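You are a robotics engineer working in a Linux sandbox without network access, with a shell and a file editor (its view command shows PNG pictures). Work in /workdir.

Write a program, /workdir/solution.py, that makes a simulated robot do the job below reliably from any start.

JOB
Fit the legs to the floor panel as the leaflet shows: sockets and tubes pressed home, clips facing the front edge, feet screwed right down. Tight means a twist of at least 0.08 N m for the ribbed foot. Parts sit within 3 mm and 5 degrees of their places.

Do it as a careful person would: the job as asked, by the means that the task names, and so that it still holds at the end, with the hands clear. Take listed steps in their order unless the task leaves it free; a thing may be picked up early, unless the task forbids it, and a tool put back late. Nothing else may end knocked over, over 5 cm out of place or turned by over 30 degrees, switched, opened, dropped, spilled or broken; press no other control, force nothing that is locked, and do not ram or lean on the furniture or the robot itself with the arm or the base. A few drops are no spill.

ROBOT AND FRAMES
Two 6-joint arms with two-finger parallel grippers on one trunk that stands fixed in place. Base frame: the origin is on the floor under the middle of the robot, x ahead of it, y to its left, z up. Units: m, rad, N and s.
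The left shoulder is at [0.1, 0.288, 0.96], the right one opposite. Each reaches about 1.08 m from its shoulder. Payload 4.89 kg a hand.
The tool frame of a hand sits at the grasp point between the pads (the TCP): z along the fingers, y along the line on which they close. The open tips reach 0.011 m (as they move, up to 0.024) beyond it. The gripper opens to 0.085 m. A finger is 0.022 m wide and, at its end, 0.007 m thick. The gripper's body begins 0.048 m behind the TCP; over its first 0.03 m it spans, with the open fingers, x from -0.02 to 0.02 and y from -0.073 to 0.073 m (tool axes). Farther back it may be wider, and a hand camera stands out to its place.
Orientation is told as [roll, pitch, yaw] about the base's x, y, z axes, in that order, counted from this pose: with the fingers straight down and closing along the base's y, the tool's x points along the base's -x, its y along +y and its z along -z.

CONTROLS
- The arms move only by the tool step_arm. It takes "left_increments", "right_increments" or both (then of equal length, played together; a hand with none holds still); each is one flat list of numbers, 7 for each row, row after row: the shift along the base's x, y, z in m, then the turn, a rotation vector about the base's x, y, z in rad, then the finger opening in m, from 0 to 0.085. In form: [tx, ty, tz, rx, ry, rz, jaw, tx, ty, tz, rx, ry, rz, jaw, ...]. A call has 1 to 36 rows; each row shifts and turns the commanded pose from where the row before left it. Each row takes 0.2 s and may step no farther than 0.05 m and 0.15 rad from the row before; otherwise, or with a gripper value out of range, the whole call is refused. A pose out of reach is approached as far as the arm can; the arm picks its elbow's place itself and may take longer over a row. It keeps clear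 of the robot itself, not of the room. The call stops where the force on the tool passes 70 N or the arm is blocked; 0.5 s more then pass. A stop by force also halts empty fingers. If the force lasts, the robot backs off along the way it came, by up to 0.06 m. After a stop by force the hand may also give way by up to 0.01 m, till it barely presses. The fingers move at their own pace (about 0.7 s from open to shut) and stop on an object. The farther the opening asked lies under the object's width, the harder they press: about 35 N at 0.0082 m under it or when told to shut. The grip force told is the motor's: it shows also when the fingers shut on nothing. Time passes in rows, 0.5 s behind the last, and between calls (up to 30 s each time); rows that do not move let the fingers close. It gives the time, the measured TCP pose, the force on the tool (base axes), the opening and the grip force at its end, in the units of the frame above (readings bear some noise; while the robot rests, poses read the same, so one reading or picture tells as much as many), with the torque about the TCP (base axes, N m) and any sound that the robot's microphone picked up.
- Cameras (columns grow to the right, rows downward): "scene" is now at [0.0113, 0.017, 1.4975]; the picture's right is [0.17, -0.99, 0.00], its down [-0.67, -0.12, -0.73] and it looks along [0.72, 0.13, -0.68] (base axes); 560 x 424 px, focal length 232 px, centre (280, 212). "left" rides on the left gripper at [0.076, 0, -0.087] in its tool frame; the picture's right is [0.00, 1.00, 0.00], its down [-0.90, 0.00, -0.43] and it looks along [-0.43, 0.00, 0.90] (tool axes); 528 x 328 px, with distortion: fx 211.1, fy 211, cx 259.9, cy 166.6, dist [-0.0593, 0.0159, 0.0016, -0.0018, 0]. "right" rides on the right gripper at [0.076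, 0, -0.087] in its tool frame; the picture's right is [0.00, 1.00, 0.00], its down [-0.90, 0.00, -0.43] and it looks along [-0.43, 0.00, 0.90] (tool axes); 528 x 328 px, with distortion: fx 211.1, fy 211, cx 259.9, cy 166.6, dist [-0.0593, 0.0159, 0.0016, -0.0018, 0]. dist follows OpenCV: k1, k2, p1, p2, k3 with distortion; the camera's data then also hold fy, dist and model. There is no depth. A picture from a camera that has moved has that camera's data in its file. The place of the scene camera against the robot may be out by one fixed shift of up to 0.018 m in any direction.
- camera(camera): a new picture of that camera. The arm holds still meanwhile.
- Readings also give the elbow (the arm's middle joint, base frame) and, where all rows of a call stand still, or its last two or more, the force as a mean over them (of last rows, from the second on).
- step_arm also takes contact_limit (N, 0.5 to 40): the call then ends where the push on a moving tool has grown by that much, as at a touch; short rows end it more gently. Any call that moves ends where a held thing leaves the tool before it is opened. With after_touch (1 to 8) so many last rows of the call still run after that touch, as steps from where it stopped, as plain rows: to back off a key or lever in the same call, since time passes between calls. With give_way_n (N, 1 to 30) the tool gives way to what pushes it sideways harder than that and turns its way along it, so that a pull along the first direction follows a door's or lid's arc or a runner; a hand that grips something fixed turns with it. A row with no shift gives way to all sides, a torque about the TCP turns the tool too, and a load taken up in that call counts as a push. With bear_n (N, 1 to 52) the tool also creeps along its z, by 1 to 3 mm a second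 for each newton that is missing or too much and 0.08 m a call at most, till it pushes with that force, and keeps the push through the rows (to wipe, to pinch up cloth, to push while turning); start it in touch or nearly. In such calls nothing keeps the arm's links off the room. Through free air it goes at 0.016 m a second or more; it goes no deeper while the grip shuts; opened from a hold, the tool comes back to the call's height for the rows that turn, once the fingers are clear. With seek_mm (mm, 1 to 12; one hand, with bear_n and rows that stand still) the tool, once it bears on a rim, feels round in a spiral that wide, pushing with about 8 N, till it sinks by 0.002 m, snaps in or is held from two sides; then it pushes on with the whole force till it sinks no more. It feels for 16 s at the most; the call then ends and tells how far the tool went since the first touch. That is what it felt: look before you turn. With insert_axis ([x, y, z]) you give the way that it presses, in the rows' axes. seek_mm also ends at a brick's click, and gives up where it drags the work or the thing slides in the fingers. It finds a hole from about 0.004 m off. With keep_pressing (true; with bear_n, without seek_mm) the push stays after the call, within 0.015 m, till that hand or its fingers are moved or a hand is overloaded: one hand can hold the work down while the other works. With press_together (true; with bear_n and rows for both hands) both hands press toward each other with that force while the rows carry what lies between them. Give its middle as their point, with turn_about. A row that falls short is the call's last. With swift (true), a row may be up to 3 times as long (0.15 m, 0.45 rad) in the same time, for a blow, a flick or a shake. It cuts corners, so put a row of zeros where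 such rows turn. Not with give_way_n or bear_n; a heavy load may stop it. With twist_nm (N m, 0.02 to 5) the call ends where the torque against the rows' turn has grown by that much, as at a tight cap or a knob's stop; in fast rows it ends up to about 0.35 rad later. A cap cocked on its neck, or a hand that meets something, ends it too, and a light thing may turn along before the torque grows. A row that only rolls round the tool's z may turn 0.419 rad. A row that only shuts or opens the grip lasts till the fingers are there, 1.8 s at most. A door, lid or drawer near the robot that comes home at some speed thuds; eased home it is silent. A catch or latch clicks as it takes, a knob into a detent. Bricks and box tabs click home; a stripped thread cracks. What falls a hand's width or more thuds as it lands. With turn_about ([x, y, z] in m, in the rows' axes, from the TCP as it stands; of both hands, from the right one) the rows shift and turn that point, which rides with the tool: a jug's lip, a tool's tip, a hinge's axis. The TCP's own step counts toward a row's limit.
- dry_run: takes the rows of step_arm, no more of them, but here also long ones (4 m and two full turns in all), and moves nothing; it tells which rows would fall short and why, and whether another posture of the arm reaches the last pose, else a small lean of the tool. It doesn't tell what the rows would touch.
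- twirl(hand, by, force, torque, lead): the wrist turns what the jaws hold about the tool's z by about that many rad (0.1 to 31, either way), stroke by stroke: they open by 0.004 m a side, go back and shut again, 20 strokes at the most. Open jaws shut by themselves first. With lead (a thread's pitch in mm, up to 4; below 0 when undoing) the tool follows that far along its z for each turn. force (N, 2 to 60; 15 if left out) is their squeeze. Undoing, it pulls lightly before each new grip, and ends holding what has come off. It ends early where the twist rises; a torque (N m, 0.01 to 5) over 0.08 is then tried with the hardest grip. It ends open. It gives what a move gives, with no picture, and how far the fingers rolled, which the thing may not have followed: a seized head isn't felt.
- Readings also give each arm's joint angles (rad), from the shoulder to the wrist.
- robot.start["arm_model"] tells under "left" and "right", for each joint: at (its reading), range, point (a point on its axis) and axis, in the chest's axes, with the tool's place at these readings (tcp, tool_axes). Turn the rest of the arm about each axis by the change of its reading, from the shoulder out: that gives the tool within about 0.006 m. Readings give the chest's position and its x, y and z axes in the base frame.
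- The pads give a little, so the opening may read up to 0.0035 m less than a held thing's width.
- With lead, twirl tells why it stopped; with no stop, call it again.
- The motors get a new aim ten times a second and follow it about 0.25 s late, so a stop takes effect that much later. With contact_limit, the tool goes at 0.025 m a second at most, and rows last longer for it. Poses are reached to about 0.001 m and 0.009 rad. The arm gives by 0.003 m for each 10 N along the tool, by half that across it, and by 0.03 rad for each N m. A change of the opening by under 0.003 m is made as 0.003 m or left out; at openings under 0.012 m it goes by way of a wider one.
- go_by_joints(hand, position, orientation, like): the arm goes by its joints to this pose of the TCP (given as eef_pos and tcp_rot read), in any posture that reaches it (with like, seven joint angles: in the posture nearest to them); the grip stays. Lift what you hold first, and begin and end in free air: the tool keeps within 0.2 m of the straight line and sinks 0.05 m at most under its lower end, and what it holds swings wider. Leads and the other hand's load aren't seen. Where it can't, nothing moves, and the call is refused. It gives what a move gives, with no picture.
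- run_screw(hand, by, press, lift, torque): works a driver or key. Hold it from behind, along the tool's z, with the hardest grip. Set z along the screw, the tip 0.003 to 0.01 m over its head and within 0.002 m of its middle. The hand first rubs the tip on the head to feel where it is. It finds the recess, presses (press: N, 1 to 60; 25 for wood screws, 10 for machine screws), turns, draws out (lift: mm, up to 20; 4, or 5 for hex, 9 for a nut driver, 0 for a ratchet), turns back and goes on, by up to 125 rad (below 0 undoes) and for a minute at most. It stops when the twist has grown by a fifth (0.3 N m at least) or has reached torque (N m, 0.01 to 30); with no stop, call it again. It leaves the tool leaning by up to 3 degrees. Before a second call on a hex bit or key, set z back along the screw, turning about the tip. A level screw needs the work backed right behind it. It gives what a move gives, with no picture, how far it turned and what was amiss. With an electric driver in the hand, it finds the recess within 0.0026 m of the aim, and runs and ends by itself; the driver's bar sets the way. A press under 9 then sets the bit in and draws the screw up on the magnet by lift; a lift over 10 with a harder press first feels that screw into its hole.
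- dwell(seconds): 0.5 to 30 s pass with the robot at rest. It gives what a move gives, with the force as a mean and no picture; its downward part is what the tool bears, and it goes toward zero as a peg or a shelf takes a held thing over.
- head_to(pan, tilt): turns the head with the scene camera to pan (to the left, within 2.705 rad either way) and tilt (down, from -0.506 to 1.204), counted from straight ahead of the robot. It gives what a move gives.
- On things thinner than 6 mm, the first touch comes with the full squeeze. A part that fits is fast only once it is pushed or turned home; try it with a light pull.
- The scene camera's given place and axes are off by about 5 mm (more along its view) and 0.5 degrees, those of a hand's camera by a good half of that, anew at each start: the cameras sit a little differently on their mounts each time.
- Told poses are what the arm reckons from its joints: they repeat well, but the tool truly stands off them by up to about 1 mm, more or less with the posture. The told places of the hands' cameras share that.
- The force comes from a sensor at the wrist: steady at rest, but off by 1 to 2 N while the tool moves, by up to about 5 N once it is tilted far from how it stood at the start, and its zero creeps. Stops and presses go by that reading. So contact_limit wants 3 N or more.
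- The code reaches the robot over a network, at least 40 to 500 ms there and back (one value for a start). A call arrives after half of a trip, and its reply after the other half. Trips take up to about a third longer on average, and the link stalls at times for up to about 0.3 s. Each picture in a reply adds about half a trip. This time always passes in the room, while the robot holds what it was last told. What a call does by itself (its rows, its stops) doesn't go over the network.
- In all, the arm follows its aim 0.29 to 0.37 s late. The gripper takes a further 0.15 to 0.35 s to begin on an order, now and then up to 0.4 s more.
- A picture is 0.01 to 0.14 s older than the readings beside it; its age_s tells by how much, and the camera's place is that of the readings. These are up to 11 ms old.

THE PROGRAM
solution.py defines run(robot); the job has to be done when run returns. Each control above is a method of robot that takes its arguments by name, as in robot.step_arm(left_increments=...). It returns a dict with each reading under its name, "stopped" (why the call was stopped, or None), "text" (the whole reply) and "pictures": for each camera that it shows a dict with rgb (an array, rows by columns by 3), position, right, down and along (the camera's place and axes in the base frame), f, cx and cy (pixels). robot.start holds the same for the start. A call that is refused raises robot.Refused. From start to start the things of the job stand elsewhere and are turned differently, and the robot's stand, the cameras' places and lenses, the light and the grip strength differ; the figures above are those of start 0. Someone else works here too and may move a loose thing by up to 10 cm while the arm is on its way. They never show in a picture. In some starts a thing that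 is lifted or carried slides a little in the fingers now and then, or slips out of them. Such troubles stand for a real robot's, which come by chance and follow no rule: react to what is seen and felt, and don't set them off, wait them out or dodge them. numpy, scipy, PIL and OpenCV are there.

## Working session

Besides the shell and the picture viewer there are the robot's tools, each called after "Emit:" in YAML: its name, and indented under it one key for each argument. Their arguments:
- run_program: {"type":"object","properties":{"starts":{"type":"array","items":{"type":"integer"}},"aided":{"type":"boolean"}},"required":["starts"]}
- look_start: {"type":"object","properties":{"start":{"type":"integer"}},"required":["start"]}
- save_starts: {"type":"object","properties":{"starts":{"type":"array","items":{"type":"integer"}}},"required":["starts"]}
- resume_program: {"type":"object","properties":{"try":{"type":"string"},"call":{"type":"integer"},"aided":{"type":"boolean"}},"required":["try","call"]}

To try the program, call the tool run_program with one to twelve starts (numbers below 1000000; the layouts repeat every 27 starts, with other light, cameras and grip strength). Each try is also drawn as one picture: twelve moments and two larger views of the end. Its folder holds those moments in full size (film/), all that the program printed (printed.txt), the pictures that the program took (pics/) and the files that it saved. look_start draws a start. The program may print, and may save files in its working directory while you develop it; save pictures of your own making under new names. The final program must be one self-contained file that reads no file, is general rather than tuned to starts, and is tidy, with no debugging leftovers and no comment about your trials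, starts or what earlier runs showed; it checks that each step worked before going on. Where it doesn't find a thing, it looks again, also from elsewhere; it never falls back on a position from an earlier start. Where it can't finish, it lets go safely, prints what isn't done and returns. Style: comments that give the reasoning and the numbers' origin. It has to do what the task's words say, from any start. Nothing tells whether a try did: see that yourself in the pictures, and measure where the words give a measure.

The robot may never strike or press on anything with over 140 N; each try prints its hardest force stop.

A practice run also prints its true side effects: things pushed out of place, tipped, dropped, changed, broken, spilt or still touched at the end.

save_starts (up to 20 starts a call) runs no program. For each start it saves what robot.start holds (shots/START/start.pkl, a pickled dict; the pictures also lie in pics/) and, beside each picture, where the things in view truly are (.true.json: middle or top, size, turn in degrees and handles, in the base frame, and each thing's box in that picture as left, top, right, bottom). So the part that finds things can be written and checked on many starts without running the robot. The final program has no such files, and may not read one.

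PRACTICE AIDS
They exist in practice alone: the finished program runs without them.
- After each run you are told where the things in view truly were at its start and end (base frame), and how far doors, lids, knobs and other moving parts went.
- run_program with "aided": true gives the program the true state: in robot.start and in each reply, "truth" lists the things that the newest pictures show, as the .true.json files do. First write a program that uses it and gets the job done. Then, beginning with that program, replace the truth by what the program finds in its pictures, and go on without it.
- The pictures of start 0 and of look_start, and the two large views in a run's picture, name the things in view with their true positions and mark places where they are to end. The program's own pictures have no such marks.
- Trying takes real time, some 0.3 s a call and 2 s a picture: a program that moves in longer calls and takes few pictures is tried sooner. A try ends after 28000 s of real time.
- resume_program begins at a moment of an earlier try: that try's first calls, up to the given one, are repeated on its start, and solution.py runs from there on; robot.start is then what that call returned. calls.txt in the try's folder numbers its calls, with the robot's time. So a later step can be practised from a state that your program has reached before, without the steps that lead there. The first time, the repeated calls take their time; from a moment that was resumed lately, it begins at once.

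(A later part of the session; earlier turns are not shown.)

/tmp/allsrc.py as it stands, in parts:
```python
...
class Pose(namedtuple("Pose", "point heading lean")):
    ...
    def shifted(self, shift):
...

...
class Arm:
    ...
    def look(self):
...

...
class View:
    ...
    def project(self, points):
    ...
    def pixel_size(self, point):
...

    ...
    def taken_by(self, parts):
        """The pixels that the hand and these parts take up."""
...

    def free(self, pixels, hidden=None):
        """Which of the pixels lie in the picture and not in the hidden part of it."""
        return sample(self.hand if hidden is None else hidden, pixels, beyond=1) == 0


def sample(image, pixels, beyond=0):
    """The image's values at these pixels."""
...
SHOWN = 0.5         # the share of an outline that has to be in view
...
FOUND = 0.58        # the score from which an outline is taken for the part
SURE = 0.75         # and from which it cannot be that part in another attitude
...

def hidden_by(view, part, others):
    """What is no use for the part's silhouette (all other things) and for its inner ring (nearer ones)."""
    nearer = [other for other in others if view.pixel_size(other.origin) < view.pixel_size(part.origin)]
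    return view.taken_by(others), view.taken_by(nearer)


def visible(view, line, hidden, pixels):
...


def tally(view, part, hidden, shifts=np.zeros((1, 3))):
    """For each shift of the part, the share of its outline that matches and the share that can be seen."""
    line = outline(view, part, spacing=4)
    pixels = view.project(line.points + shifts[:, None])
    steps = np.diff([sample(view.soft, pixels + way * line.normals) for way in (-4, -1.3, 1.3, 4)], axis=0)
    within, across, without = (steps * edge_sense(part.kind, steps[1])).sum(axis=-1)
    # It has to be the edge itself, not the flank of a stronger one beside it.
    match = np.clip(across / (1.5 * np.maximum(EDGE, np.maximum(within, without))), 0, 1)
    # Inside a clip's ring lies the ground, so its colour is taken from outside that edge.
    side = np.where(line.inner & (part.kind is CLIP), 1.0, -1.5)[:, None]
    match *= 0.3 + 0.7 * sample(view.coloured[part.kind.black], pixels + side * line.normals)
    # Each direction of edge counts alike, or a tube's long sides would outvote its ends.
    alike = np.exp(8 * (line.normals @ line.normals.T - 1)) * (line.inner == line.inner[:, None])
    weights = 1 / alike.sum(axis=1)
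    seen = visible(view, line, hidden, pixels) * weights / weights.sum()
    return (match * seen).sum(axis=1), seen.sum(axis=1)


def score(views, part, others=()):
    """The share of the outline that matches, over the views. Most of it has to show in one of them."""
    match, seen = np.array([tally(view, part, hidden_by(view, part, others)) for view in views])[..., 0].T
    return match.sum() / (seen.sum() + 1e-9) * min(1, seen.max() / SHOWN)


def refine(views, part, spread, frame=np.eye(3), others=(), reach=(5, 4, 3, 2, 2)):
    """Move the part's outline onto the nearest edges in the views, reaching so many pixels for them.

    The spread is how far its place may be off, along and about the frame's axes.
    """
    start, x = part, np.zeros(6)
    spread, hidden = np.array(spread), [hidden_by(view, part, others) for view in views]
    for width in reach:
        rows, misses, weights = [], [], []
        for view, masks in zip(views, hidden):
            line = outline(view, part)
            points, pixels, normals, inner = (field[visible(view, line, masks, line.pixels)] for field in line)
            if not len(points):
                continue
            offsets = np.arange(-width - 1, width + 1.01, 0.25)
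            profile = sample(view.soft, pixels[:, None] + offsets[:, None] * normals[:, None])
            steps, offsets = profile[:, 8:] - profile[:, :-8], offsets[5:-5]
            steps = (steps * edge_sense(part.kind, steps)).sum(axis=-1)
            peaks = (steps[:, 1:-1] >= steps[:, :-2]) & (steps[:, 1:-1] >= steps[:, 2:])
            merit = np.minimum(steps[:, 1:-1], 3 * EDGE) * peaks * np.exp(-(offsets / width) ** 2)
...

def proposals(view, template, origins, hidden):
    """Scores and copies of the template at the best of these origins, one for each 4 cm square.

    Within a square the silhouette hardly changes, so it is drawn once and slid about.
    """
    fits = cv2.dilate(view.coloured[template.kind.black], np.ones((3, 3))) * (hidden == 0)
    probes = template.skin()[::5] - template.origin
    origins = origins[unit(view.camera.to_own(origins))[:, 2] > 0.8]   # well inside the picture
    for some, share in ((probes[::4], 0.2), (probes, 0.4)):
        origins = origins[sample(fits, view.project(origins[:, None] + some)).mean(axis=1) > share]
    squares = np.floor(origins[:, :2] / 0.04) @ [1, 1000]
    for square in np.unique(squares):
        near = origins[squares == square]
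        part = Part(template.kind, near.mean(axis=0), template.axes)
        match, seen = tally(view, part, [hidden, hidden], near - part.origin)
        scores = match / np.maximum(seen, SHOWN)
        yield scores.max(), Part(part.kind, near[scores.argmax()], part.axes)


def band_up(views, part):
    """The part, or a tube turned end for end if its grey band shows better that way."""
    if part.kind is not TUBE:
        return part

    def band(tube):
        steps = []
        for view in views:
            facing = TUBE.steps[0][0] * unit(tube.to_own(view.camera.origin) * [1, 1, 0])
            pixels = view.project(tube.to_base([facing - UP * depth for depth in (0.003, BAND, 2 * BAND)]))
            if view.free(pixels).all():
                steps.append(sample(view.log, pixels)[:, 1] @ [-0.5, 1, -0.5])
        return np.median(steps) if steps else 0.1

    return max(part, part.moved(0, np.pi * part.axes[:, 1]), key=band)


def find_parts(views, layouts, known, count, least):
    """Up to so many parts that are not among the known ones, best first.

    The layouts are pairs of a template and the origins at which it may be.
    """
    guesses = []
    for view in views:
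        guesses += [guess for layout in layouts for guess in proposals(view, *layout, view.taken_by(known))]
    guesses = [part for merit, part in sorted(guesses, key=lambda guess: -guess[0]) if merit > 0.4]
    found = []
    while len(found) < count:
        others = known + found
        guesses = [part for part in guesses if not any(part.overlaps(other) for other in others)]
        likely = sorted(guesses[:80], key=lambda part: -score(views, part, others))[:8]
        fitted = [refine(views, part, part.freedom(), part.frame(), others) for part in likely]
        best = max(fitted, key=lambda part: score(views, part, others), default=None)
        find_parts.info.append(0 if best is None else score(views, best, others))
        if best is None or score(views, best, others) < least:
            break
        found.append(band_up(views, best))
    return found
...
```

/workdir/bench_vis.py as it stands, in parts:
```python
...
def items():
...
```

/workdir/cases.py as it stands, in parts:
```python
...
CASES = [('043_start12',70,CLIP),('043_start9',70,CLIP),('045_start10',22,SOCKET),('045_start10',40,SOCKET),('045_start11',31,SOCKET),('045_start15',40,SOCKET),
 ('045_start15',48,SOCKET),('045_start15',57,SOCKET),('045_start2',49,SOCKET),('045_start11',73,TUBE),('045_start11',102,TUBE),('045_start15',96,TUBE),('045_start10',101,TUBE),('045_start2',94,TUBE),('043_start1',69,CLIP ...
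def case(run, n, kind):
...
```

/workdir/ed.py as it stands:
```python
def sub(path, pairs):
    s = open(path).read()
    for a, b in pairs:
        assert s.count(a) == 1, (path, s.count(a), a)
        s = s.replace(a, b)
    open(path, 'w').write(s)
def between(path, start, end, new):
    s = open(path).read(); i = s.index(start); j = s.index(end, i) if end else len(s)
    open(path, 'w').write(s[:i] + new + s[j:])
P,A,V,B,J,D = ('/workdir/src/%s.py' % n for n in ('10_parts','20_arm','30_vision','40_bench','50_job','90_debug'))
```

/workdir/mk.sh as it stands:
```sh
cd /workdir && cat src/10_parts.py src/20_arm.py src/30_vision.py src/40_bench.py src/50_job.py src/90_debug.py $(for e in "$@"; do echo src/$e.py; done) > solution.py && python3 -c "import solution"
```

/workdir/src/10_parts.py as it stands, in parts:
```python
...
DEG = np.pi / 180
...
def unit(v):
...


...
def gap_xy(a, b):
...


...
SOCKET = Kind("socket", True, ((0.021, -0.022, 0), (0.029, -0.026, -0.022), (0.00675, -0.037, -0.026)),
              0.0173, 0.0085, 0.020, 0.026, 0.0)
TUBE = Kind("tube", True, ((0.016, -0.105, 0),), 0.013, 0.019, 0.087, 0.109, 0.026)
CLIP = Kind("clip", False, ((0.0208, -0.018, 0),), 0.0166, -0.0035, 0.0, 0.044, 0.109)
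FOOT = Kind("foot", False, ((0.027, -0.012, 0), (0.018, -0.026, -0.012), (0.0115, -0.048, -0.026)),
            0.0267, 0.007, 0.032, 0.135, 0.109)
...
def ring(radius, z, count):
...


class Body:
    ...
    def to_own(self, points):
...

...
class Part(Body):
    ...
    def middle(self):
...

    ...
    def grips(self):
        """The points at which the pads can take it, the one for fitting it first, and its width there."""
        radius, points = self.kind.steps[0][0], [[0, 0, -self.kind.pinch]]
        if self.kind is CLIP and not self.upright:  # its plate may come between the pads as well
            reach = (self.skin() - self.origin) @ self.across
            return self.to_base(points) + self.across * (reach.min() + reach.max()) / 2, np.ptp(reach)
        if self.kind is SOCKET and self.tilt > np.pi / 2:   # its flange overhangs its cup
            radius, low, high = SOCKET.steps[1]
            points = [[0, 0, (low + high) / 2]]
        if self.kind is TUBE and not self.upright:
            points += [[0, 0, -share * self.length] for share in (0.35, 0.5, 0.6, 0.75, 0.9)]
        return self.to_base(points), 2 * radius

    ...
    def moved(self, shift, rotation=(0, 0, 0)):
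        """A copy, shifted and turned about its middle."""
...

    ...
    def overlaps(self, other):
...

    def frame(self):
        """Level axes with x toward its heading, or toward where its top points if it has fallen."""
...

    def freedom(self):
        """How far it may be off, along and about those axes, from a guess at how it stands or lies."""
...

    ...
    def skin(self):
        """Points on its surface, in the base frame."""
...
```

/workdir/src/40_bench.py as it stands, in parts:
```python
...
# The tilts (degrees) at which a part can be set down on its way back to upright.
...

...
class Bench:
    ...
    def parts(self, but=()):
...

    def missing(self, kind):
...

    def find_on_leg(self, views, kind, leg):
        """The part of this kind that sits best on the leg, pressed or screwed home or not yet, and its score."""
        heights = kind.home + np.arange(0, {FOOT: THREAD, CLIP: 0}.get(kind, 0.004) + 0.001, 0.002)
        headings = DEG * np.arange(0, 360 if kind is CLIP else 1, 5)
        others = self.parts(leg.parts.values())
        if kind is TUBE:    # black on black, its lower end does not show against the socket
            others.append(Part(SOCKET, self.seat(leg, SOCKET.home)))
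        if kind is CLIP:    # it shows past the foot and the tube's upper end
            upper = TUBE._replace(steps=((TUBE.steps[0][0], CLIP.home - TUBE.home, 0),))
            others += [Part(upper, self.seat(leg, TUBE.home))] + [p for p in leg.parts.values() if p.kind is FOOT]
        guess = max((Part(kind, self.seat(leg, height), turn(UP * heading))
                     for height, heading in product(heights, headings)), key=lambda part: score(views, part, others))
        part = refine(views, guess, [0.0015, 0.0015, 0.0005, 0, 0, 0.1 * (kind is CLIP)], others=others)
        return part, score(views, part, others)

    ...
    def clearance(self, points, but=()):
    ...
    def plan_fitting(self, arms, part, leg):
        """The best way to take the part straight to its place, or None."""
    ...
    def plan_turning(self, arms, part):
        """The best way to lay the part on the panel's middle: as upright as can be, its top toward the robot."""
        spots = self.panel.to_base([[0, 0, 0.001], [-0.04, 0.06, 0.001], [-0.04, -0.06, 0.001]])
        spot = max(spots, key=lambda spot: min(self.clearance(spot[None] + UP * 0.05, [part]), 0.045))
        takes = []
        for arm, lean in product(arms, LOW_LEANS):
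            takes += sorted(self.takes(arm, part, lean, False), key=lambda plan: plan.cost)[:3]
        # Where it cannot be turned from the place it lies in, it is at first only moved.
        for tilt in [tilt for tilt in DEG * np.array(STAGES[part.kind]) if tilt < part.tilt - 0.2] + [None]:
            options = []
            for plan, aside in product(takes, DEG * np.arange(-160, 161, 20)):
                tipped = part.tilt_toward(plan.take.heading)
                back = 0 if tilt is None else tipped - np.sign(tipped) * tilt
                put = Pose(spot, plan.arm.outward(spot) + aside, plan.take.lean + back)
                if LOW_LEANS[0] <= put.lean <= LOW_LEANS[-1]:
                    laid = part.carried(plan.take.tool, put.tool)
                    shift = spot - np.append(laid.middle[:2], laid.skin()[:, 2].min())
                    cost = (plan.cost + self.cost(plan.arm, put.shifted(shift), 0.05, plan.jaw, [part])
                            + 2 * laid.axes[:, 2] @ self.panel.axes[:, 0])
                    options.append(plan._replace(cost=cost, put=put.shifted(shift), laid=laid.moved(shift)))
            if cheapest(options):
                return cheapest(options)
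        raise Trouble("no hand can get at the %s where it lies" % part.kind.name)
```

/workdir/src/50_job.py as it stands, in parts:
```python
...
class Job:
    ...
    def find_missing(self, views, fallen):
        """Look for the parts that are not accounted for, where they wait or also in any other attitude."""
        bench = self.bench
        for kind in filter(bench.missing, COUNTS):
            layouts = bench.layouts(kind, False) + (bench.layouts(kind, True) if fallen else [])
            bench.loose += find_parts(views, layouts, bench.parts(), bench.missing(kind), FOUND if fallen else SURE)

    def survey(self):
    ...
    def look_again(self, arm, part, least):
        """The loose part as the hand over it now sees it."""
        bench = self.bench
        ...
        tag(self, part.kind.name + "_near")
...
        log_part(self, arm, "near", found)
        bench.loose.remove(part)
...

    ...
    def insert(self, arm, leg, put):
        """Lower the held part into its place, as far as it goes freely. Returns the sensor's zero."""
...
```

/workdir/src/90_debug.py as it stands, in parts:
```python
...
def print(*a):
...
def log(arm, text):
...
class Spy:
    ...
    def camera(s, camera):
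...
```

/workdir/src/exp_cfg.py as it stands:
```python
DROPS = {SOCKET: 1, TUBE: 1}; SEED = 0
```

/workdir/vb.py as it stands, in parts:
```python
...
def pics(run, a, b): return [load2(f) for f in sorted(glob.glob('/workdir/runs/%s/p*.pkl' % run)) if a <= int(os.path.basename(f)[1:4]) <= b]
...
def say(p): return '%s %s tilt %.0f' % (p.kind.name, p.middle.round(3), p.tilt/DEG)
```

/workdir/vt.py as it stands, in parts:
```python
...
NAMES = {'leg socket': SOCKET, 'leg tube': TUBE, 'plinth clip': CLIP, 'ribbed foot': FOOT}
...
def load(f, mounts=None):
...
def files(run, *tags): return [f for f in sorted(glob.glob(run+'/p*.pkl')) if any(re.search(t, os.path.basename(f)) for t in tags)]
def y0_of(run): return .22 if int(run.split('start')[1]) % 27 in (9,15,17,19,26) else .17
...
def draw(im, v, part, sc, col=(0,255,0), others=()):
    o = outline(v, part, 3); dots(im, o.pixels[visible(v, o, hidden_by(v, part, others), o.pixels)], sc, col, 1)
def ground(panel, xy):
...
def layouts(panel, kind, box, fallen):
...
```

```bash
cd /workdir && cat > /tmp/g2.py <<'EOF'
import sys,time; sys.path.insert(0,'/workdir')
from cases import *
ANYHOW = [0.01, 0.01, 0.01, 0.3, 0.3, 0.3]
def slid(views, part, hidden, shifts):
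    match, seen = np.sum([tally(view, part, masks, shifts) for view, masks in zip(views, hidden)], axis=0)
    scores = match / np.maximum(seen, SHOWN * len(views))
    return scores.max(), part.moved(shifts[scores.argmax()])
def any_attitude(views, guess, others):
    views = [view for view in views if view.free(view.project(guess.skin())).mean() > 0.3]
    hidden = [[view.taken_by(others)] * 2 for view in views]
    rng = np.random.default_rng(0)
    grid = np.array(list(product(np.arange(-4, 5), repeat=3)))
    turns = Rotation.random(N[guess.kind is CLIP], random_state=0).as_rotvec()
    best = [guess]
    for turns, step in ((turns, 0.004), (rng.normal(0, 0.2, (12, 3)), 0.003)):
        options = [slid(views, part.moved(0, rotation), hidden, grid * step) for part in best for rotation in [np.zeros(3), *turns]]
        options = [refine(views, part, ANYHOW, others=others) for _, part in sorted(options, key=lambda o: -o[0])[:12]]
        best = sorted(options, key=lambda part: -score(views, part, others))[:4]
    return best[0]
N=(120,600)
out=pickle.load(open('/tmp/guesses.pkl','rb')); res={}
for i,G in out.items():
    if i%2!=int(sys.argv[1]): continue
    vs,b,T=case(*CASES[i]); K=b.parts(); kind=CASES[i][2]; c=np.array(T[-1].t['centre'])
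    G=[(m,Part(kind,o,a),k) for m,o,a,k in G]; G=sorted([g for g in G if not any(g[1].overlaps(o) for o in K)],key=lambda g:-g[0])
    S=[]
    for m,p,k in G:
        if all(gap_xy(p.middle,q.middle)>.035 for _,q in S): S.append((m,p))
        if len(S)==3: break
    t=time.time(); R=[any_attitude(vs,p,K) for m,p in S]; res[i]=[(p.origin,p.axes) for p in R]
    print(i,kind.name,'true tilt',T[-1].t['tilt'],' | '.join('%.2f %s t%.0f'%(score(vs,p,K),np.int32(1000*(p.middle-c)),p.tilt/DEG) for p in R),round(time.time()-t),flush=True)
pickle.dump(res,open('/tmp/res%s.pkl'%sys.argv[1],'wb'))
EOF
export OMP_NUM_THREADS=1 OPENBLAS_NUM_THREADS=1; (./py /tmp/g2.py 0 > /tmp/o0 2>&1 &  ./py /tmp/g2.py 1 > /tmp/o1 2>&1; wait); cat /tmp/o0 /tmp/o1 | sort -n
```

```text
0 clip true tilt 90 0.64 [ 2 -7  5] t91 | 0.60 [ 175 -153   -8] t122 | 0.61 [192  63 -22] t91 62
1 clip true tilt 139 0.61 [-8 -1 20] t43 | 0.69 [143 -36 -37] t50 | 0.76 [ 1 -6  2] t139 67
2 socket true tilt 6 0.91 [0 0 0] t6 | 0.63 [-3 -5  8] t112 | 0.46 [ -7 562  -1] t90 18
3 socket true tilt 0 0.84 [0 0 0] t1 | 0.45 [-58 195 -10] t81 | 0.36 [ 111 -440  -29] t77 16
4 socket true tilt 17 0.79 [ 0 -1  0] t16 | 0.47 [  13 -454  -15] t139 | 0.51 [144 391  -2] t108 14
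5 socket true tilt 0 0.95 [ 0 -1  0] t1 | 0.72 [ -7 659  -9] t1 | 0.52 [ 83  57 -19] t139 15
8 socket true tilt 0 0.84 [0 0 0] t1 | 0.45 [  71 -475   -9] t157 | 0.47 [211 378 -16] t108 16
9 tube true tilt 93 0.93 [0 0 0] t88 | 0.55 [-60  81 -20] t91 | 0.60 [ 12 -23 -23] t122 17
10 tube true tilt 90 0.46 [33 -9  7] t84 | 0.26 [-124 -237   11] t92 | 0.40 [61 -9 28] t89 24
11 tube true tilt 80 0.73 [ 0 -1  0] t99 | 0.42 [-7 68 -9] t113 | 0.40 [  -4 -500  -20] t111 17
12 tube true tilt 90 0.72 [0 0 0] t89 | 0.40 [206 204 -10] t76 | 0.49 [ 80 538  -7] t107 20
13 tube true tilt 90 0.82 [0 0 0] t90 | 0.82 [ 1  0 -1] t90 | 0.45 [-35  87  35] t126 16
14 clip true tilt 90 0.81 [-4  2  7] t90 | 0.64 [196 217 -32] t79 | 0.54 [210  91 -24] t138 64
```

```bash
cd /workdir && cat > /tmp/l1.py <<'EOF'
import sys; sys.path.insert(0,'/workdir')
from vt import *
import collections
seen=collections.defaultdict(dict)
for run in sorted(glob.glob('/workdir/runs/03[5-9]_*')+glob.glob('/workdir/runs/04[0-5]_*')):
    s=int(run.split('start')[1])
    for f in files(run,'survey')[:8]:
        for t in pickle.load(open(f,'rb'))[1]['truth'] or []:
            if t['name'] not in NAMES and 'panel' not in t['name'] and 'board' not in t['name']: seen[t['name']][s]=t
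for n,d in seen.items():
    C=np.array([np.array(t['centre'])-[0,y0_of('start%d'%s),0] for s,t in d.items()]); t=list(d.values())[0]
    print(n,len(d),'min',C.min(0).round(3),'max',C.max(0).round(3),'size',t['size'],'yaw',min(t['yaw'] for t in d.values()),max(t['yaw'] for t in d.values()),'tilt',t['tilt'])
EOF
./py /tmp/l1.py | cut -c1-200
```

```text
leg leaflet 4 min [ 1.081 -0.116  0.873] max [1.109 0.09  0.873] size [0.42, 0.193, 0.265] yaw -100.0 -88.0 tilt 0
```

```bash
cd /workdir && cp -r src old/src_v3 && ./py - <<'EOF'
from ed import *
between(V,"def proposals(","def band_up(",'''def slid(views, part, others, shifts):
    """The best score that the part gets with one of these shifts, and the part so shifted."""
    match, seen = np.sum([tally(view, part, others, shifts) for view in views], axis=0)
    scores = match / np.maximum(seen, SHOWN * len(views))
    return scores.max(), part.moved(shifts[scores.argmax()])


def ranked(guesses):
    """The parts of these pairs of a score and a part, best first."""
    return [part for _, part in sorted(guesses, key=lambda guess: -guess[0])]


def proposals(view, template, origins, others):
    """Scores and copies of the template at the best of these origins, one for each 4 cm square.

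    Within a square the silhouette hardly changes, so it is drawn once and slid about.
    """
    fits = cv2.dilate(view.coloured[template.kind.black], np.ones((3, 3))) * (view.taken_by(others) == 0)
    probes = template.skin()[::5] - template.origin
    origins = origins[unit(view.camera.to_own(origins))[:, 2] > 0.8]   # well inside the picture
    for some, share in ((probes[::4], 0.2), (probes, 0.4)):
        origins = origins[sample(fits, view.project(origins[:, None] + some)).mean(axis=1) > share]
    squares = np.floor(origins[:, :2] / 0.04) @ [1, 1000]
    for square in np.unique(squares):
        near = origins[squares == square]
        part = Part(template.kind, near.mean(axis=0), template.axes)
        yield slid([view], part, others, near - part.origin)


def any_attitude(views, guess, others):
    """The best fit near the guess in whatever attitude, for a part that something props up.

    Turns about 20 degrees apart are tried, and then smaller ones round the best of them.
    """
    views = [view for view in views if view.free(view.project(guess.skin())).mean() > 0.3] or views
    grid = np.array(list(product(range(-4, 5), repeat=3)))
    wide = Rotation.random(600 if guess.kind is CLIP else 120, random_state=0).as_rotvec()
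    best = [guess]
    for turns, step in ((wide, 0.004), (0.1 * wide[:12], 0.003)):
        tried = [slid(views, part.moved(0, rotation), others, step * grid)
                 for part in best for rotation in [np.zeros(3), *turns]]
        fitted = [refine(views, part, [0.01] * 3 + [0.3] * 3, others=others) for part in ranked(tried)[:12]]
        best = ranked((score(views, part, others), part) for part in fitted)[:4]
    return best[0]


''')
between(V,"def find_parts(",None,'''def find_parts(views, layouts, known, count, resting=None):
    """Up to so many parts that are not among the known ones, best first.

    The layouts are pairs of a template and the origins at which it may be. Given a test of whether
    a part can rest as it is seen, any attitude is tried as well, at the four likeliest spots.
    """
    guesses = ranked(guess for view, layout in product(views, layouts) for guess in proposals(view, *layout, known)
                     if guess[0] > 0.4)
    found = []
    while len(found) < count:
        others = known + found
        guesses = [part for part in guesses if not any(part.overlaps(other) for other in others)]
        likely = ranked((score(views, part, others), part) for part in guesses[:80])[:8]
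        fitted = [refine(views, part, part.freedom(), part.frame(), others) for part in likely]
        if resting:
            spots = []
            for part in guesses:
                if len(spots) < 4 and all(gap_xy(part.middle, spot.middle) > 0.035 for spot in spots):
                    spots.append(part)
            fitted += filter(resting, (any_attitude(views, spot, others) for spot in spots))
        best = max(fitted, key=lambda part: score(views, part, others), default=None)
        find_parts.info.append(0 if best is None else score(views, best, others))
        if best is None or score(views, best, others) < (FOUND if resting else SURE):
            break
        found.append(band_up(views, best))
    return found
find_parts.info = []


def follow(view, part, turns, shifts, spread, frame, others, least):
    """Find the part again, where it was or turned and shifted by one of these. None if it is gone."""
    elsewhere = ranked(slid([view], part.moved(0, rotation), others, shifts) for rotation in turns)[0]
    stayed, moved = (refine([view], guess, spread, frame, others) for guess in (part, elsewhere))
    best = moved if score([view], moved, others) > score([view], stayed, others) + 0.05 else stayed
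    follow.info = (score([view], stayed, others), score([view], moved, others), tally(view, best, others)[1][0])
    return best if score([view], best, others) >= least else None
''')
between(V,"def hidden_by(","def tally(",'''def visible(view, line, pixels, part, others):
    """Which pixels of the outline are of use: other parts spoil a silhouette, and nearer ones an inner ring."""
    depths = view.pixel_size([body.origin for body in [part, *others]])
    nearer = [other for other, depth in zip(others, depths[1:]) if depth < depths[0]]
    return np.where(line.inner, view.free(pixels, nearer), view.free(pixels + line.normals, others))


''')
sub(V,[("def tally(view, part, hidden, shifts","def tally(view, part, others, shifts"),
("visible(view, line, hidden, pixels) * weights","visible(view, line, pixels, part, others) * weights"),
("tally(view, part, hidden_by(view, part, others)) for view","tally(view, part, others) for view"),
("""    start, x = part, np.zeros(6)
    spread, hidden = np.array(spread), [hidden_by(view, part, others) for view in views]
""","""    start, x, spread = part, np.zeros(6), np.array(spread)
"""),
("        for view, masks in zip(views, hidden):\n","        for view in views:\n"),
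("(field[visible(view, line, masks, line.pixels)] for field in line)","compress(line, visible(view, line, line.pixels, part, others))"),
("""    def free(self, pixels, hidden=None):
        \"\"\"Which of the pixels lie in the picture and not in the hidden part of it.\"\"\"
        return sample(self.hand if hidden is None else hidden, pixels, beyond=1) == 0
""","""    def free(self, pixels, parts=()):
        \"\"\"Which of the pixels lie in the picture, clear of the hand and of these parts.\"\"\"
        return sample(self.taken_by(parts), pixels, beyond=1) == 0
"""),
("""            points, pixels, normals, inner = compress(line, visible(view, line, line.pixels, part, others))
""","""            seen = visible(view, line, line.pixels, part, others)
            points, pixels, normals, inner = (field[seen] for field in line)
""")])
sub(B,[("""    def find_on_leg(""","""    def resting(self, part):
        \"\"\"Whether the part could lie as it is seen: neither inside the bench nor in the air.\"\"\"
        return self.clearance(part.middle[None]) > -0.002 and self.clearance(part.skin()) < 0.008

    def find_on_leg("""),
("STAGES = {SOCKET: (26, 110), TUBE: (0,), CLIP: (0, 100), FOOT: (67, 90)}","STAGES = {SOCKET: (26, 110), TUBE: (0, 90), CLIP: (0, 100), FOOT: (67, 90)}"),
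("if tilt < part.tilt - 0.2] + [None]","if tilt < part.tilt + 0.35] + [None]")])
sub(P,[("for share in (0.35, 0.5, 0.6, 0.75, 0.9)]","for share in (0.06, 0.3, 0.4, 0.5, 0.6, 0.7, 0.82, 0.94)]")])
sub(J,[("bench.missing(kind), FOUND if fallen else SURE)","bench.missing(kind),\n                                      bench.resting if fallen else None)"),
("""        found = follow(arm.look(), part, turns, shifts, part.freedom(), part.frame(), bench.parts([part]), least)
""","""        spread = [0.004, 0.004, 0.0004, 0, 0, 0.15 * (len(turns) > 1)]     # one view tells only where it has slid
        found = follow(arm.look(), part, turns, shifts, spread, np.eye(3), bench.parts([part]), least)
""")])
EOF
sed -i 's/visible(v, o, hidden_by(v, part, others), o.pixels)/visible(v, o, o.pixels, part, list(others))/' vt.py
cat > /tmp/g3.py <<'EOF'
import sys,time; sys.path.insert(0,'/workdir')
from cases import *
for i,cs in enumerate(CASES):
    if i%2!=int(sys.argv[1]) or i in (6,7,14): continue
    vs,b,T=case(*cs); kind=cs[2]; c=np.array(T[-1].t['centre']); t=time.time()
    F=find_parts(vs,b.layouts(kind,False)+b.layouts(kind,True),b.parts(),b.missing(kind),b.resting)
    print(i,kind.name,'true tilt',T[-1].t['tilt'],np.round(find_parts.info,2),' | '.join('%s t%.0f'%(np.int32(1000*(p.middle-c)),p.tilt/DEG) for p in F),round(time.time()-t),flush=True); find_parts.info.clear()
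    pickle.dump([(p.origin,p.axes) for p in F],open('/tmp/found%d.pkl'%i,'wb'))
EOF
export OMP_NUM_THREADS=1 OPENBLAS_NUM_THREADS=1; (./py /tmp/g3.py 0 > /tmp/o0 2>&1 &  ./py /tmp/g3.py 1 > /tmp/o1 2>&1; wait); cat /tmp/o0 /tmp/o1 | sort -n | cut -c1-200
```

```text
0 clip true tilt 90 [0.62] [ 171 -153  -16] t49 237
1 clip true tilt 139 [0.76] [ 1 -6  2] t139 215
2 socket true tilt 6 [0.91] [0 0 0] t6 54
3 socket true tilt 0 [0.84] [0 0 0] t1 56
4 socket true tilt 17 [0.79] [ 0  0 -1] t16 38
5 socket true tilt 0 [0.95 0.72] [ 0 -1  0] t2 | [ -7 659  -9] t1 62
8 socket true tilt 0 [0.85] [0 0 0] t1 41
9 tube true tilt 93 [0.94] [0 0 0] t92 30
10 tube true tilt 90 [0.53]  38
11 tube true tilt 80 [0.72] [ 0 -2  0] t81 32
12 tube true tilt 90 [0.73] [0 0 0] t91 37
13 tube true tilt 90 [0.82] [0 0 0] t90 28
```

```bash
cd /workdir && cat fake.py | head -20; cat > /tmp/g4.py <<'EOF'
import sys,time; sys.path.insert(0,'/workdir')
from cases import *
class R: start = pickle.load(open('/workdir/shots/0/start.pkl','rb'))
arms=[Arm(R,'left'),Arm(R,'right')]
f = lambda q: '%s h%.0f l%.0f' % (q.point.round(3), q.heading/DEG, q.lean/DEG)
for i in (1,2,3,4,9,10,11,12,13):
    vs,b,T=case(*CASES[i]); kind=CASES[i][2]; F=pickle.load(open('/tmp/found%d.pkl'%i,'rb'))
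    if i==10:
        v=pics('045_start11',108,109)[-1]; p=[q for q in v.loose if not q.upright][0]
    else: p=Part(kind,*F[0])
    b.loose.append(p); leg=[l for l in b.legs if kind in l.kinds and kind not in l.parts][0]; t=time.time()
    try:
        P=b.plan_fitting(arms,p,leg) or b.plan_turning(arms,p)
        print(i,say(p),P.arm.side,'%.1f jaw %.3f'%(P.cost,P.jaw),f(P.take),'->',f(P.put),P.laid and round(P.laid.tilt/DEG),round(time.time()-t))
    except Trouble as e: print(i,say(p),e)
EOF
./py /tmp/g4.py
```

```text
# kinematic stand-in, to catch slips in the code before a real run
import pickle,numpy as np,json,sys,os
import solution as S
from scipy.spatial.transform import Rotation
class Fake:
    Refused=RuntimeError
    def __init__(s,n):
        s.start=pickle.load(open('/workdir/shots/%d/start.pkl'%n,'rb')); s.L=dict(s.start)
        s.T=json.load(open('/workdir/shots/%d/pics/000_scene.true.json'%n))['things']; s.start['truth']=s.T
    def camera(s,camera): return dict(truth=s.T,pictures={camera:{}})
    def step_arm(s,**k):
        s.L=dict(s.L)
        for h in('left','right'):
            for r in np.array(k.get(h+'_increments',[])).reshape(-1,7):
                assert np.linalg.norm(r[:3])<=.05 and np.linalg.norm(r[3:6])<=.15,r
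                s.L[h+'_eef_pos']=s.L[h+'_eef_pos']+r[:3]; s.L[h+'_tcp_rot']=(Rotation.from_rotvec(r[3:6])*Rotation.from_euler('xyz',s.L[h+'_tcp_rot'])).as_euler('xyz'); s.L[h+'_opening']=r[6]
        return s.L
if __name__=='__main__':
    os.makedirs('/tmp/fk',exist_ok=True); os.chdir('/tmp/fk')
    for n in map(int,sys.argv[1:]):
1 clip [0.866 0.512 0.773] tilt 139 no hand can get at the clip where it lies
2 socket [ 0.814 -0.031  0.781] tilt 6 left 1.4 jaw 0.062 [ 0.814 -0.03   0.791] h-51 l10 -> [0.891 0.035 0.787] h-15 l6 None 0
3 socket [0.861 0.335 0.788] tilt 1 left 0.8 jaw 0.062 [0.861 0.335 0.798] h4 l-1 -> [0.891 0.305 0.787] h2 l0 None 0
4 socket [0.806 0.378 0.777] tilt 16 left 1.2 jaw 0.062 [0.806 0.375 0.787] h-87 l-16 -> [0.89  0.305 0.786] h2 l0 None 0
9 tube [0.911 0.39  0.783] tilt 92 left -0.6 jaw 0.052 [0.908 0.38  0.784] h78 l-10 -> [0.83  0.174 0.785] h-158 l-8 90 3
10 tube [0.776 0.414 0.767] tilt 90 left 0.9 jaw 0.038 [0.785 0.369 0.772] h-79 l20 -> [0.867 0.171 0.791] h2 l20 90 3
11 tube [0.855 0.435 0.776] tilt 81 left 2.4 jaw 0.052 [0.818 0.408 0.784] h36 l35 -> [0.821 0.219 0.869] h65 l-46 0 2
12 tube [ 0.77  -0.072  0.768] tilt 91 left 0.1 jaw 0.052 [ 0.772 -0.026  0.769] h87 l-5 -> [0.867 0.171 0.786] h2 l-6 90 5
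13 tube [ 0.984 -0.025  0.755] tilt 90 no hand can get at the tube where it lies
```

```bash
cd /workdir && cat > dg.py <<'EOF'
import sys,glob,re
for r in sorted(glob.glob('/workdir/runs/%s_*'%sys.argv[1])):
    print('==',r[14:]); line=''; started=False; kind=''
    for l in open(r+'/log.txt'):
        l=l.rstrip()
        if m:=re.match(r'(socket|tube|clip|foot) \w+ \w+$',l): kind=m[1]; started=True
        elif l.startswith('INJECTED'): print(line); line=kind+' drop:'
        elif not started: continue
        elif m:=re.search(r'STOCK p(\d+) missing (\[.*?\]) (\[.*?\])',l): line+=' {p%s %s%s}'%(m[1],'' if m[2]=='[]' else 'MISSING ',m[3][1:-1].strip())
        elif (m:=re.search(r'loose (\w+) (\[.*?\]) err (\[.*?\]) tilt ([\d.]+)/(\d+)',l)) and (float(m[4])>6 or int(m[5])>6): line+=' t%.0f/%s e%.0f'%(float(m[4]),m[5],sum(float(x)**2 for x in m[3][1:-1].split())**.5)
        elif m:=re.search(r'PLAN (\w).* l(-?\d+) put.* l(-?\d+) (laid \d+)?',l): line+=' %s%s>%s%s'%(m[1],m[2],m[3],'='+m[4][5:] if m[4] else '')
        elif m:=re.search(r'set down (\S+)',l): line+=' set'+m[1]
        elif 'NONE' in l: line+=' '+re.sub(r' +',' ',l.strip())
        elif l.startswith(('Trouble','CRASH','Not done','All four','ENOUGH')) and 'slipped out' not in l and 'no longer' not in l: line+=' <%s>'%l.replace('Trouble: ','')[:900 if 'CRASH' in l else 70]
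        elif 'peck' in l and 'peck 0' not in l: line+=' peck'
    print(line)
EOF
echo 'DROPS = {SOCKET: 1, TUBE: 1, FOOT: 1}; SEED = 1' > src/exp_cfg.py; sh mk.sh exp_drop exp_cfg && echo ok
```

```text
ok
```

Emit:
run_program:
  starts: [3,17,13]
  aided: true

```text
start 3: the program ran to its end; ended at 1175 s after 370 calls; force stops 0; side effects: none; picture: runs/046_start3/film.png
truly, at the start (base frame, m): plinth clip middle [0.913, 0.548, 0.766], turned -90.0 degrees; plinth clip middle [0.898, -0.224, 0.766], turned -179.0 degrees; leg socket middle [0.727, 0.432, 0.771], turned -90.0 degrees; leg tube middle [0.915, 0.41, 0.804], turned -90.0 degrees; ribbed foot middle [0.82, 0.432, 0.778], turned -90.0 degrees; leg socket middle [0.727, 0.527, 0.771], turned -90.0 degrees; leg tube middle [0.915, 0.475, 0.804], turned -90.0 degrees; ribbed foot middle [0.82, 0.527, 0.778], turned -90.0 degrees; leg socket middle [0.727, -0.092, 0.771], turned -90.0 degrees; leg tube middle [0.915, -0.07, 0.804], turned -90.0 degrees; ribbed foot middle [0.82, -0.092, 0.778], turned -90.0 degrees; leg socket middle [0.727, -0.187, 0.771], turned -90.0 degrees; leg tube middle [0.915, -0.135, 0.804], turned -90.0 degrees; ribbed foot middle [0.82, -0.187, 0.778], turned -90.0 degrees
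truly, at the end (base frame, m): plinth clip middle [0.913, 0.548, 0.766], turned -90.0 degrees; plinth clip middle [0.898, -0.224, 0.766], turned -179.0 degrees; leg socket middle [0.89, 0.305, 0.778], turned -105.0 degrees; leg tube middle [0.878, 0.407, 0.768], turned -178.0 degrees; ribbed foot middle [0.82, 0.432, 0.778], turned -90.0 degrees; leg socket middle [0.75, 0.305, 0.778], turned 166.0 degrees; leg tube middle [0.919, 0.488, 0.806], turned -93.0 degrees; ribbed foot middle [0.82, 0.527, 0.778], turned -90.0 degrees; leg socket middle [0.89, 0.035, 0.778], turned -80.0 degrees; leg tube middle [0.89, 0.035, 0.827], turned -108.0 degrees; ribbed foot middle [0.82, -0.092, 0.778], turned -90.0 degrees; leg socket middle [0.75, 0.035, 0.778], turned -81.0 degrees; leg tube middle [0.915, -0.135, 0.804], turned -90.0 degrees; ribbed foot middle [0.82, -0.187, 0.778], turned -90.0 degrees; unit floor panel middle [0.82, 0.17, 0.761], turned -90.0 degrees; leg kit board middle [0.815, 0.17, 0.758], turned -90.0 degrees

start 17: the program ran to its end; ended at 973 s after 338 calls; force stops 0; side effects: none; picture: runs/046_start17/film.png
truly, at the start (base frame, m): plinth clip middle [0.898, 0.593, 0.766], turned -78.0 degrees; plinth clip middle [0.914, -0.177, 0.766], turned -158.0 degrees; leg socket middle [0.727, 0.482, 0.771], turned -90.0 degrees; leg tube middle [0.915, 0.46, 0.804], turned -90.0 degrees; ribbed foot middle [0.82, 0.482, 0.778], turned -90.0 degrees; leg socket middle [0.727, 0.577, 0.771], turned -90.0 degrees; leg tube middle [0.915, 0.525, 0.804], turned -90.0 degrees; ribbed foot middle [0.82, 0.577, 0.778], turned -90.0 degrees; leg socket middle [0.727, -0.042, 0.771], turned -90.0 degrees; leg tube middle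 [0.915, -0.02, 0.804], turned -90.0 degrees; ribbed foot middle [0.82, -0.042, 0.778], turned -90.0 degrees; leg socket middle [0.727, -0.137, 0.771], turned -90.0 degrees; leg tube middle [0.915, -0.085, 0.804], turned -90.0 degrees; ribbed foot middle [0.82, -0.137, 0.778], turned -90.0 degrees
truly, at the end (base frame, m): plinth clip middle [0.898, 0.593, 0.766], turned -78.0 degrees; plinth clip middle [0.914, -0.177, 0.766], turned -158.0 degrees; leg socket middle [0.889, 0.355, 0.778], turned -99.0 degrees; leg tube middle [0.915, 0.46, 0.804], turned -90.0 degrees; ribbed foot middle [0.82, 0.482, 0.778], turned -90.0 degrees; leg socket middle [0.749, 0.355, 0.778], turned -103.0 degrees; leg tube middle [0.915, 0.525, 0.804], turned -90.0 degrees; ribbed foot middle [0.82, 0.577, 0.778], turned -90.0 degrees; leg socket middle [0.89, 0.085, 0.778], turned -82.0 degrees; leg tube middle [0.821, 0.219, 0.786], turned -25.0 degrees; ribbed foot middle [0.82, -0.042, 0.778], turned -90.0 degrees; leg socket middle [0.75, 0.085, 0.778], turned -85.0 degrees; leg tube middle [0.915, -0.085, 0.804], turned -90.0 degrees; ribbed foot middle [0.82, -0.137, 0.778], turned -90.0 degrees; unit floor panel middle [0.819, 0.22, 0.761], turned -90.0 degrees; leg kit board middle [0.815, 0.22, 0.758], turned -90.0 degrees

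start 13: the program ran to its end; ended at 1880 s after 616 calls; force stops 0; side effects: legs tube2 on the floor; picture: runs/046_start13/film.png
truly, at the start (base frame, m): plinth clip middle [0.926, 0.565, 0.766], turned -19.0 degrees; plinth clip middle [0.913, -0.208, 0.766], turned -90.0 degrees; leg socket middle [0.727, 0.432, 0.771], turned -90.0 degrees; leg tube middle [0.915, 0.41, 0.804], turned -90.0 degrees; ribbed foot middle [0.82, 0.432, 0.778], turned -90.0 degrees; leg socket middle [0.727, 0.527, 0.771], turned -90.0 degrees; leg tube middle [0.915, 0.475, 0.804], turned -90.0 degrees; ribbed foot middle [0.82, 0.527, 0.778], turned -90.0 degrees; leg socket middle [0.727, -0.092, 0.771], turned -90.0 degrees; leg tube middle [0.915, -0.07, 0.804], turned -90.0 degrees; ribbed foot middle [0.82, -0.092, 0.778], turned -90.0 degrees; leg socket middle [0.727, -0.187, 0.771], turned -90.0 degrees; leg tube middle [0.915, -0.135, 0.804], turned -90.0 degrees; ribbed foot middle [0.82, -0.187, 0.778], turned -90.0 degrees; unit floor panel middle [0.82, 0.17, 0.761], turned -90.0 degrees; leg kit board middle [0.815, 0.17, 0.758], turned -90.0 degrees
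truly, at the end (base frame, m): plinth clip middle [0.926, 0.565, 0.766], turned -19.0 degrees; plinth clip middle [0.913, -0.208, 0.766], turned -90.0 degrees; leg socket middle [0.889, 0.305, 0.778], turned -15.0 degrees; leg tube middle [0.89, 0.305, 0.827], turned 57.0 degrees; ribbed foot middle [0.82, 0.432, 0.778], turned -90.0 degrees; leg socket middle [0.749, 0.305, 0.778], turned -103.0 degrees; leg tube middle [0.749, 0.035, 0.827], turned -129.0 degrees; ribbed foot middle [0.82, 0.527, 0.778], turned -90.0 degrees; leg socket middle [0.889, 0.035, 0.778], turned -79.0 degrees; ribbed foot middle [0.82, -0.092, 0.778], turned -90.0 degrees; leg socket middle [0.749, 0.035, 0.778], turned -82.0 degrees; leg tube middle [0.889, 0.035, 0.827], turned -81.0 degrees; ribbed foot middle [0.82, -0.187, 0.778], turned -90.0 degrees; unit floor panel middle [0.819, 0.17, 0.761], turned -90.0 degrees; leg kit board middle [0.815, 0.17, 0.758], turned -90.0 degrees
```

```bash
cd /workdir && python3 dg.py 046
```

```text
== 046_start13

socket drop: {p022 0.89}
socket drop: {p031 0.88} t25/25 e1 l-25>0
socket drop: {p040 0.87} t26/26 e1 r25>0
socket drop: {p049 0.82}
tube drop: {p058 MISSING 0.56} {p064 MISSING 0.46}
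tube drop: {p073 MISSING 0.9  0.57} t92/93 e1 {p079 MISSING 0.51} t92/93 e1 l-20>-22=90 l-20>-22=90 set-1.3 l35>-55=0 p082 near [0.47 0.52 1. ] NONE {p088 MISSING 0.79 0.57} t90/90 e2 {p094 MISSING 0.43} t90/90 e2 l35>-55=0 set3.2
tube drop: {p104 MISSING 0.92 0.41} {p110 MISSING 0.47} <no tube is left to be seen> {p118 MISSING 0.54} {p124 MISSING 0.48} <no tube is left to be seen> {p130 0.61} t95/0 e331 l-65>30=0 l-65>30=0 l-65>30=0 l-65>30=0 l-65>30=0 l-65>30=0 l-65>30=0 l-65>30=0 <the tube cannot be taken so that it would fit> {p144 MISSING 0.54} {p150 MISSING 0.47} <no tube is left to be seen> {p156 MISSING 0.52} {p162 MISSING 0.46} <no tube is left to be seen> <ENOUGH>
== 046_start17

socket drop: {p022 0.86} l-1>0
socket drop: {p031 0.86} l-1>0
socket drop: {p040 0.85}
socket drop: {p049 0.82}
tube drop: {p058 0.86} t93/93 e1 l-40>-43=90 set2.0 l-60>30 <the fingers met something on the way down to the tube> {p066 } t90/90 e2 l-60>30 <the fingers met something on the way down to the tube> {p073 } t90/90 e2 l-60>30 <the fingers met something on the way down to the tube> {p080 } t90/90 e2 l-60>30 <the fingers met something on the way down to the tube> <ENOUGH>
== 046_start3

socket drop: {p022 0.92}
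socket drop: {p031 0.86} l-1>0
socket drop: {p040 0.95}
socket drop: {p049 0.76} t25/25 e1 l-25>0
tube drop: {p058 0.98}
tube drop: {p067 0.75 0.6} t90/90 e1 t59/90 e15 l-25>34=0 <no hand can get at the tube where it lies> {p074 MISSING 0.53} t90/90 e1 {p080 MISSING 0.72 0.54} t90/90 e1 l25>25=90 <the fingers met something on the way down to the tube> {p087 0.77 0.59} t90/90 e1 t118/90 e13 l25>-3=90 p088 near [0.15 0.37 0.36] NONE {p094 0.74 0.64} t90/90 e1 t57/90 e55 <no hand can get at the tube where it lies> <ENOUGH>
```

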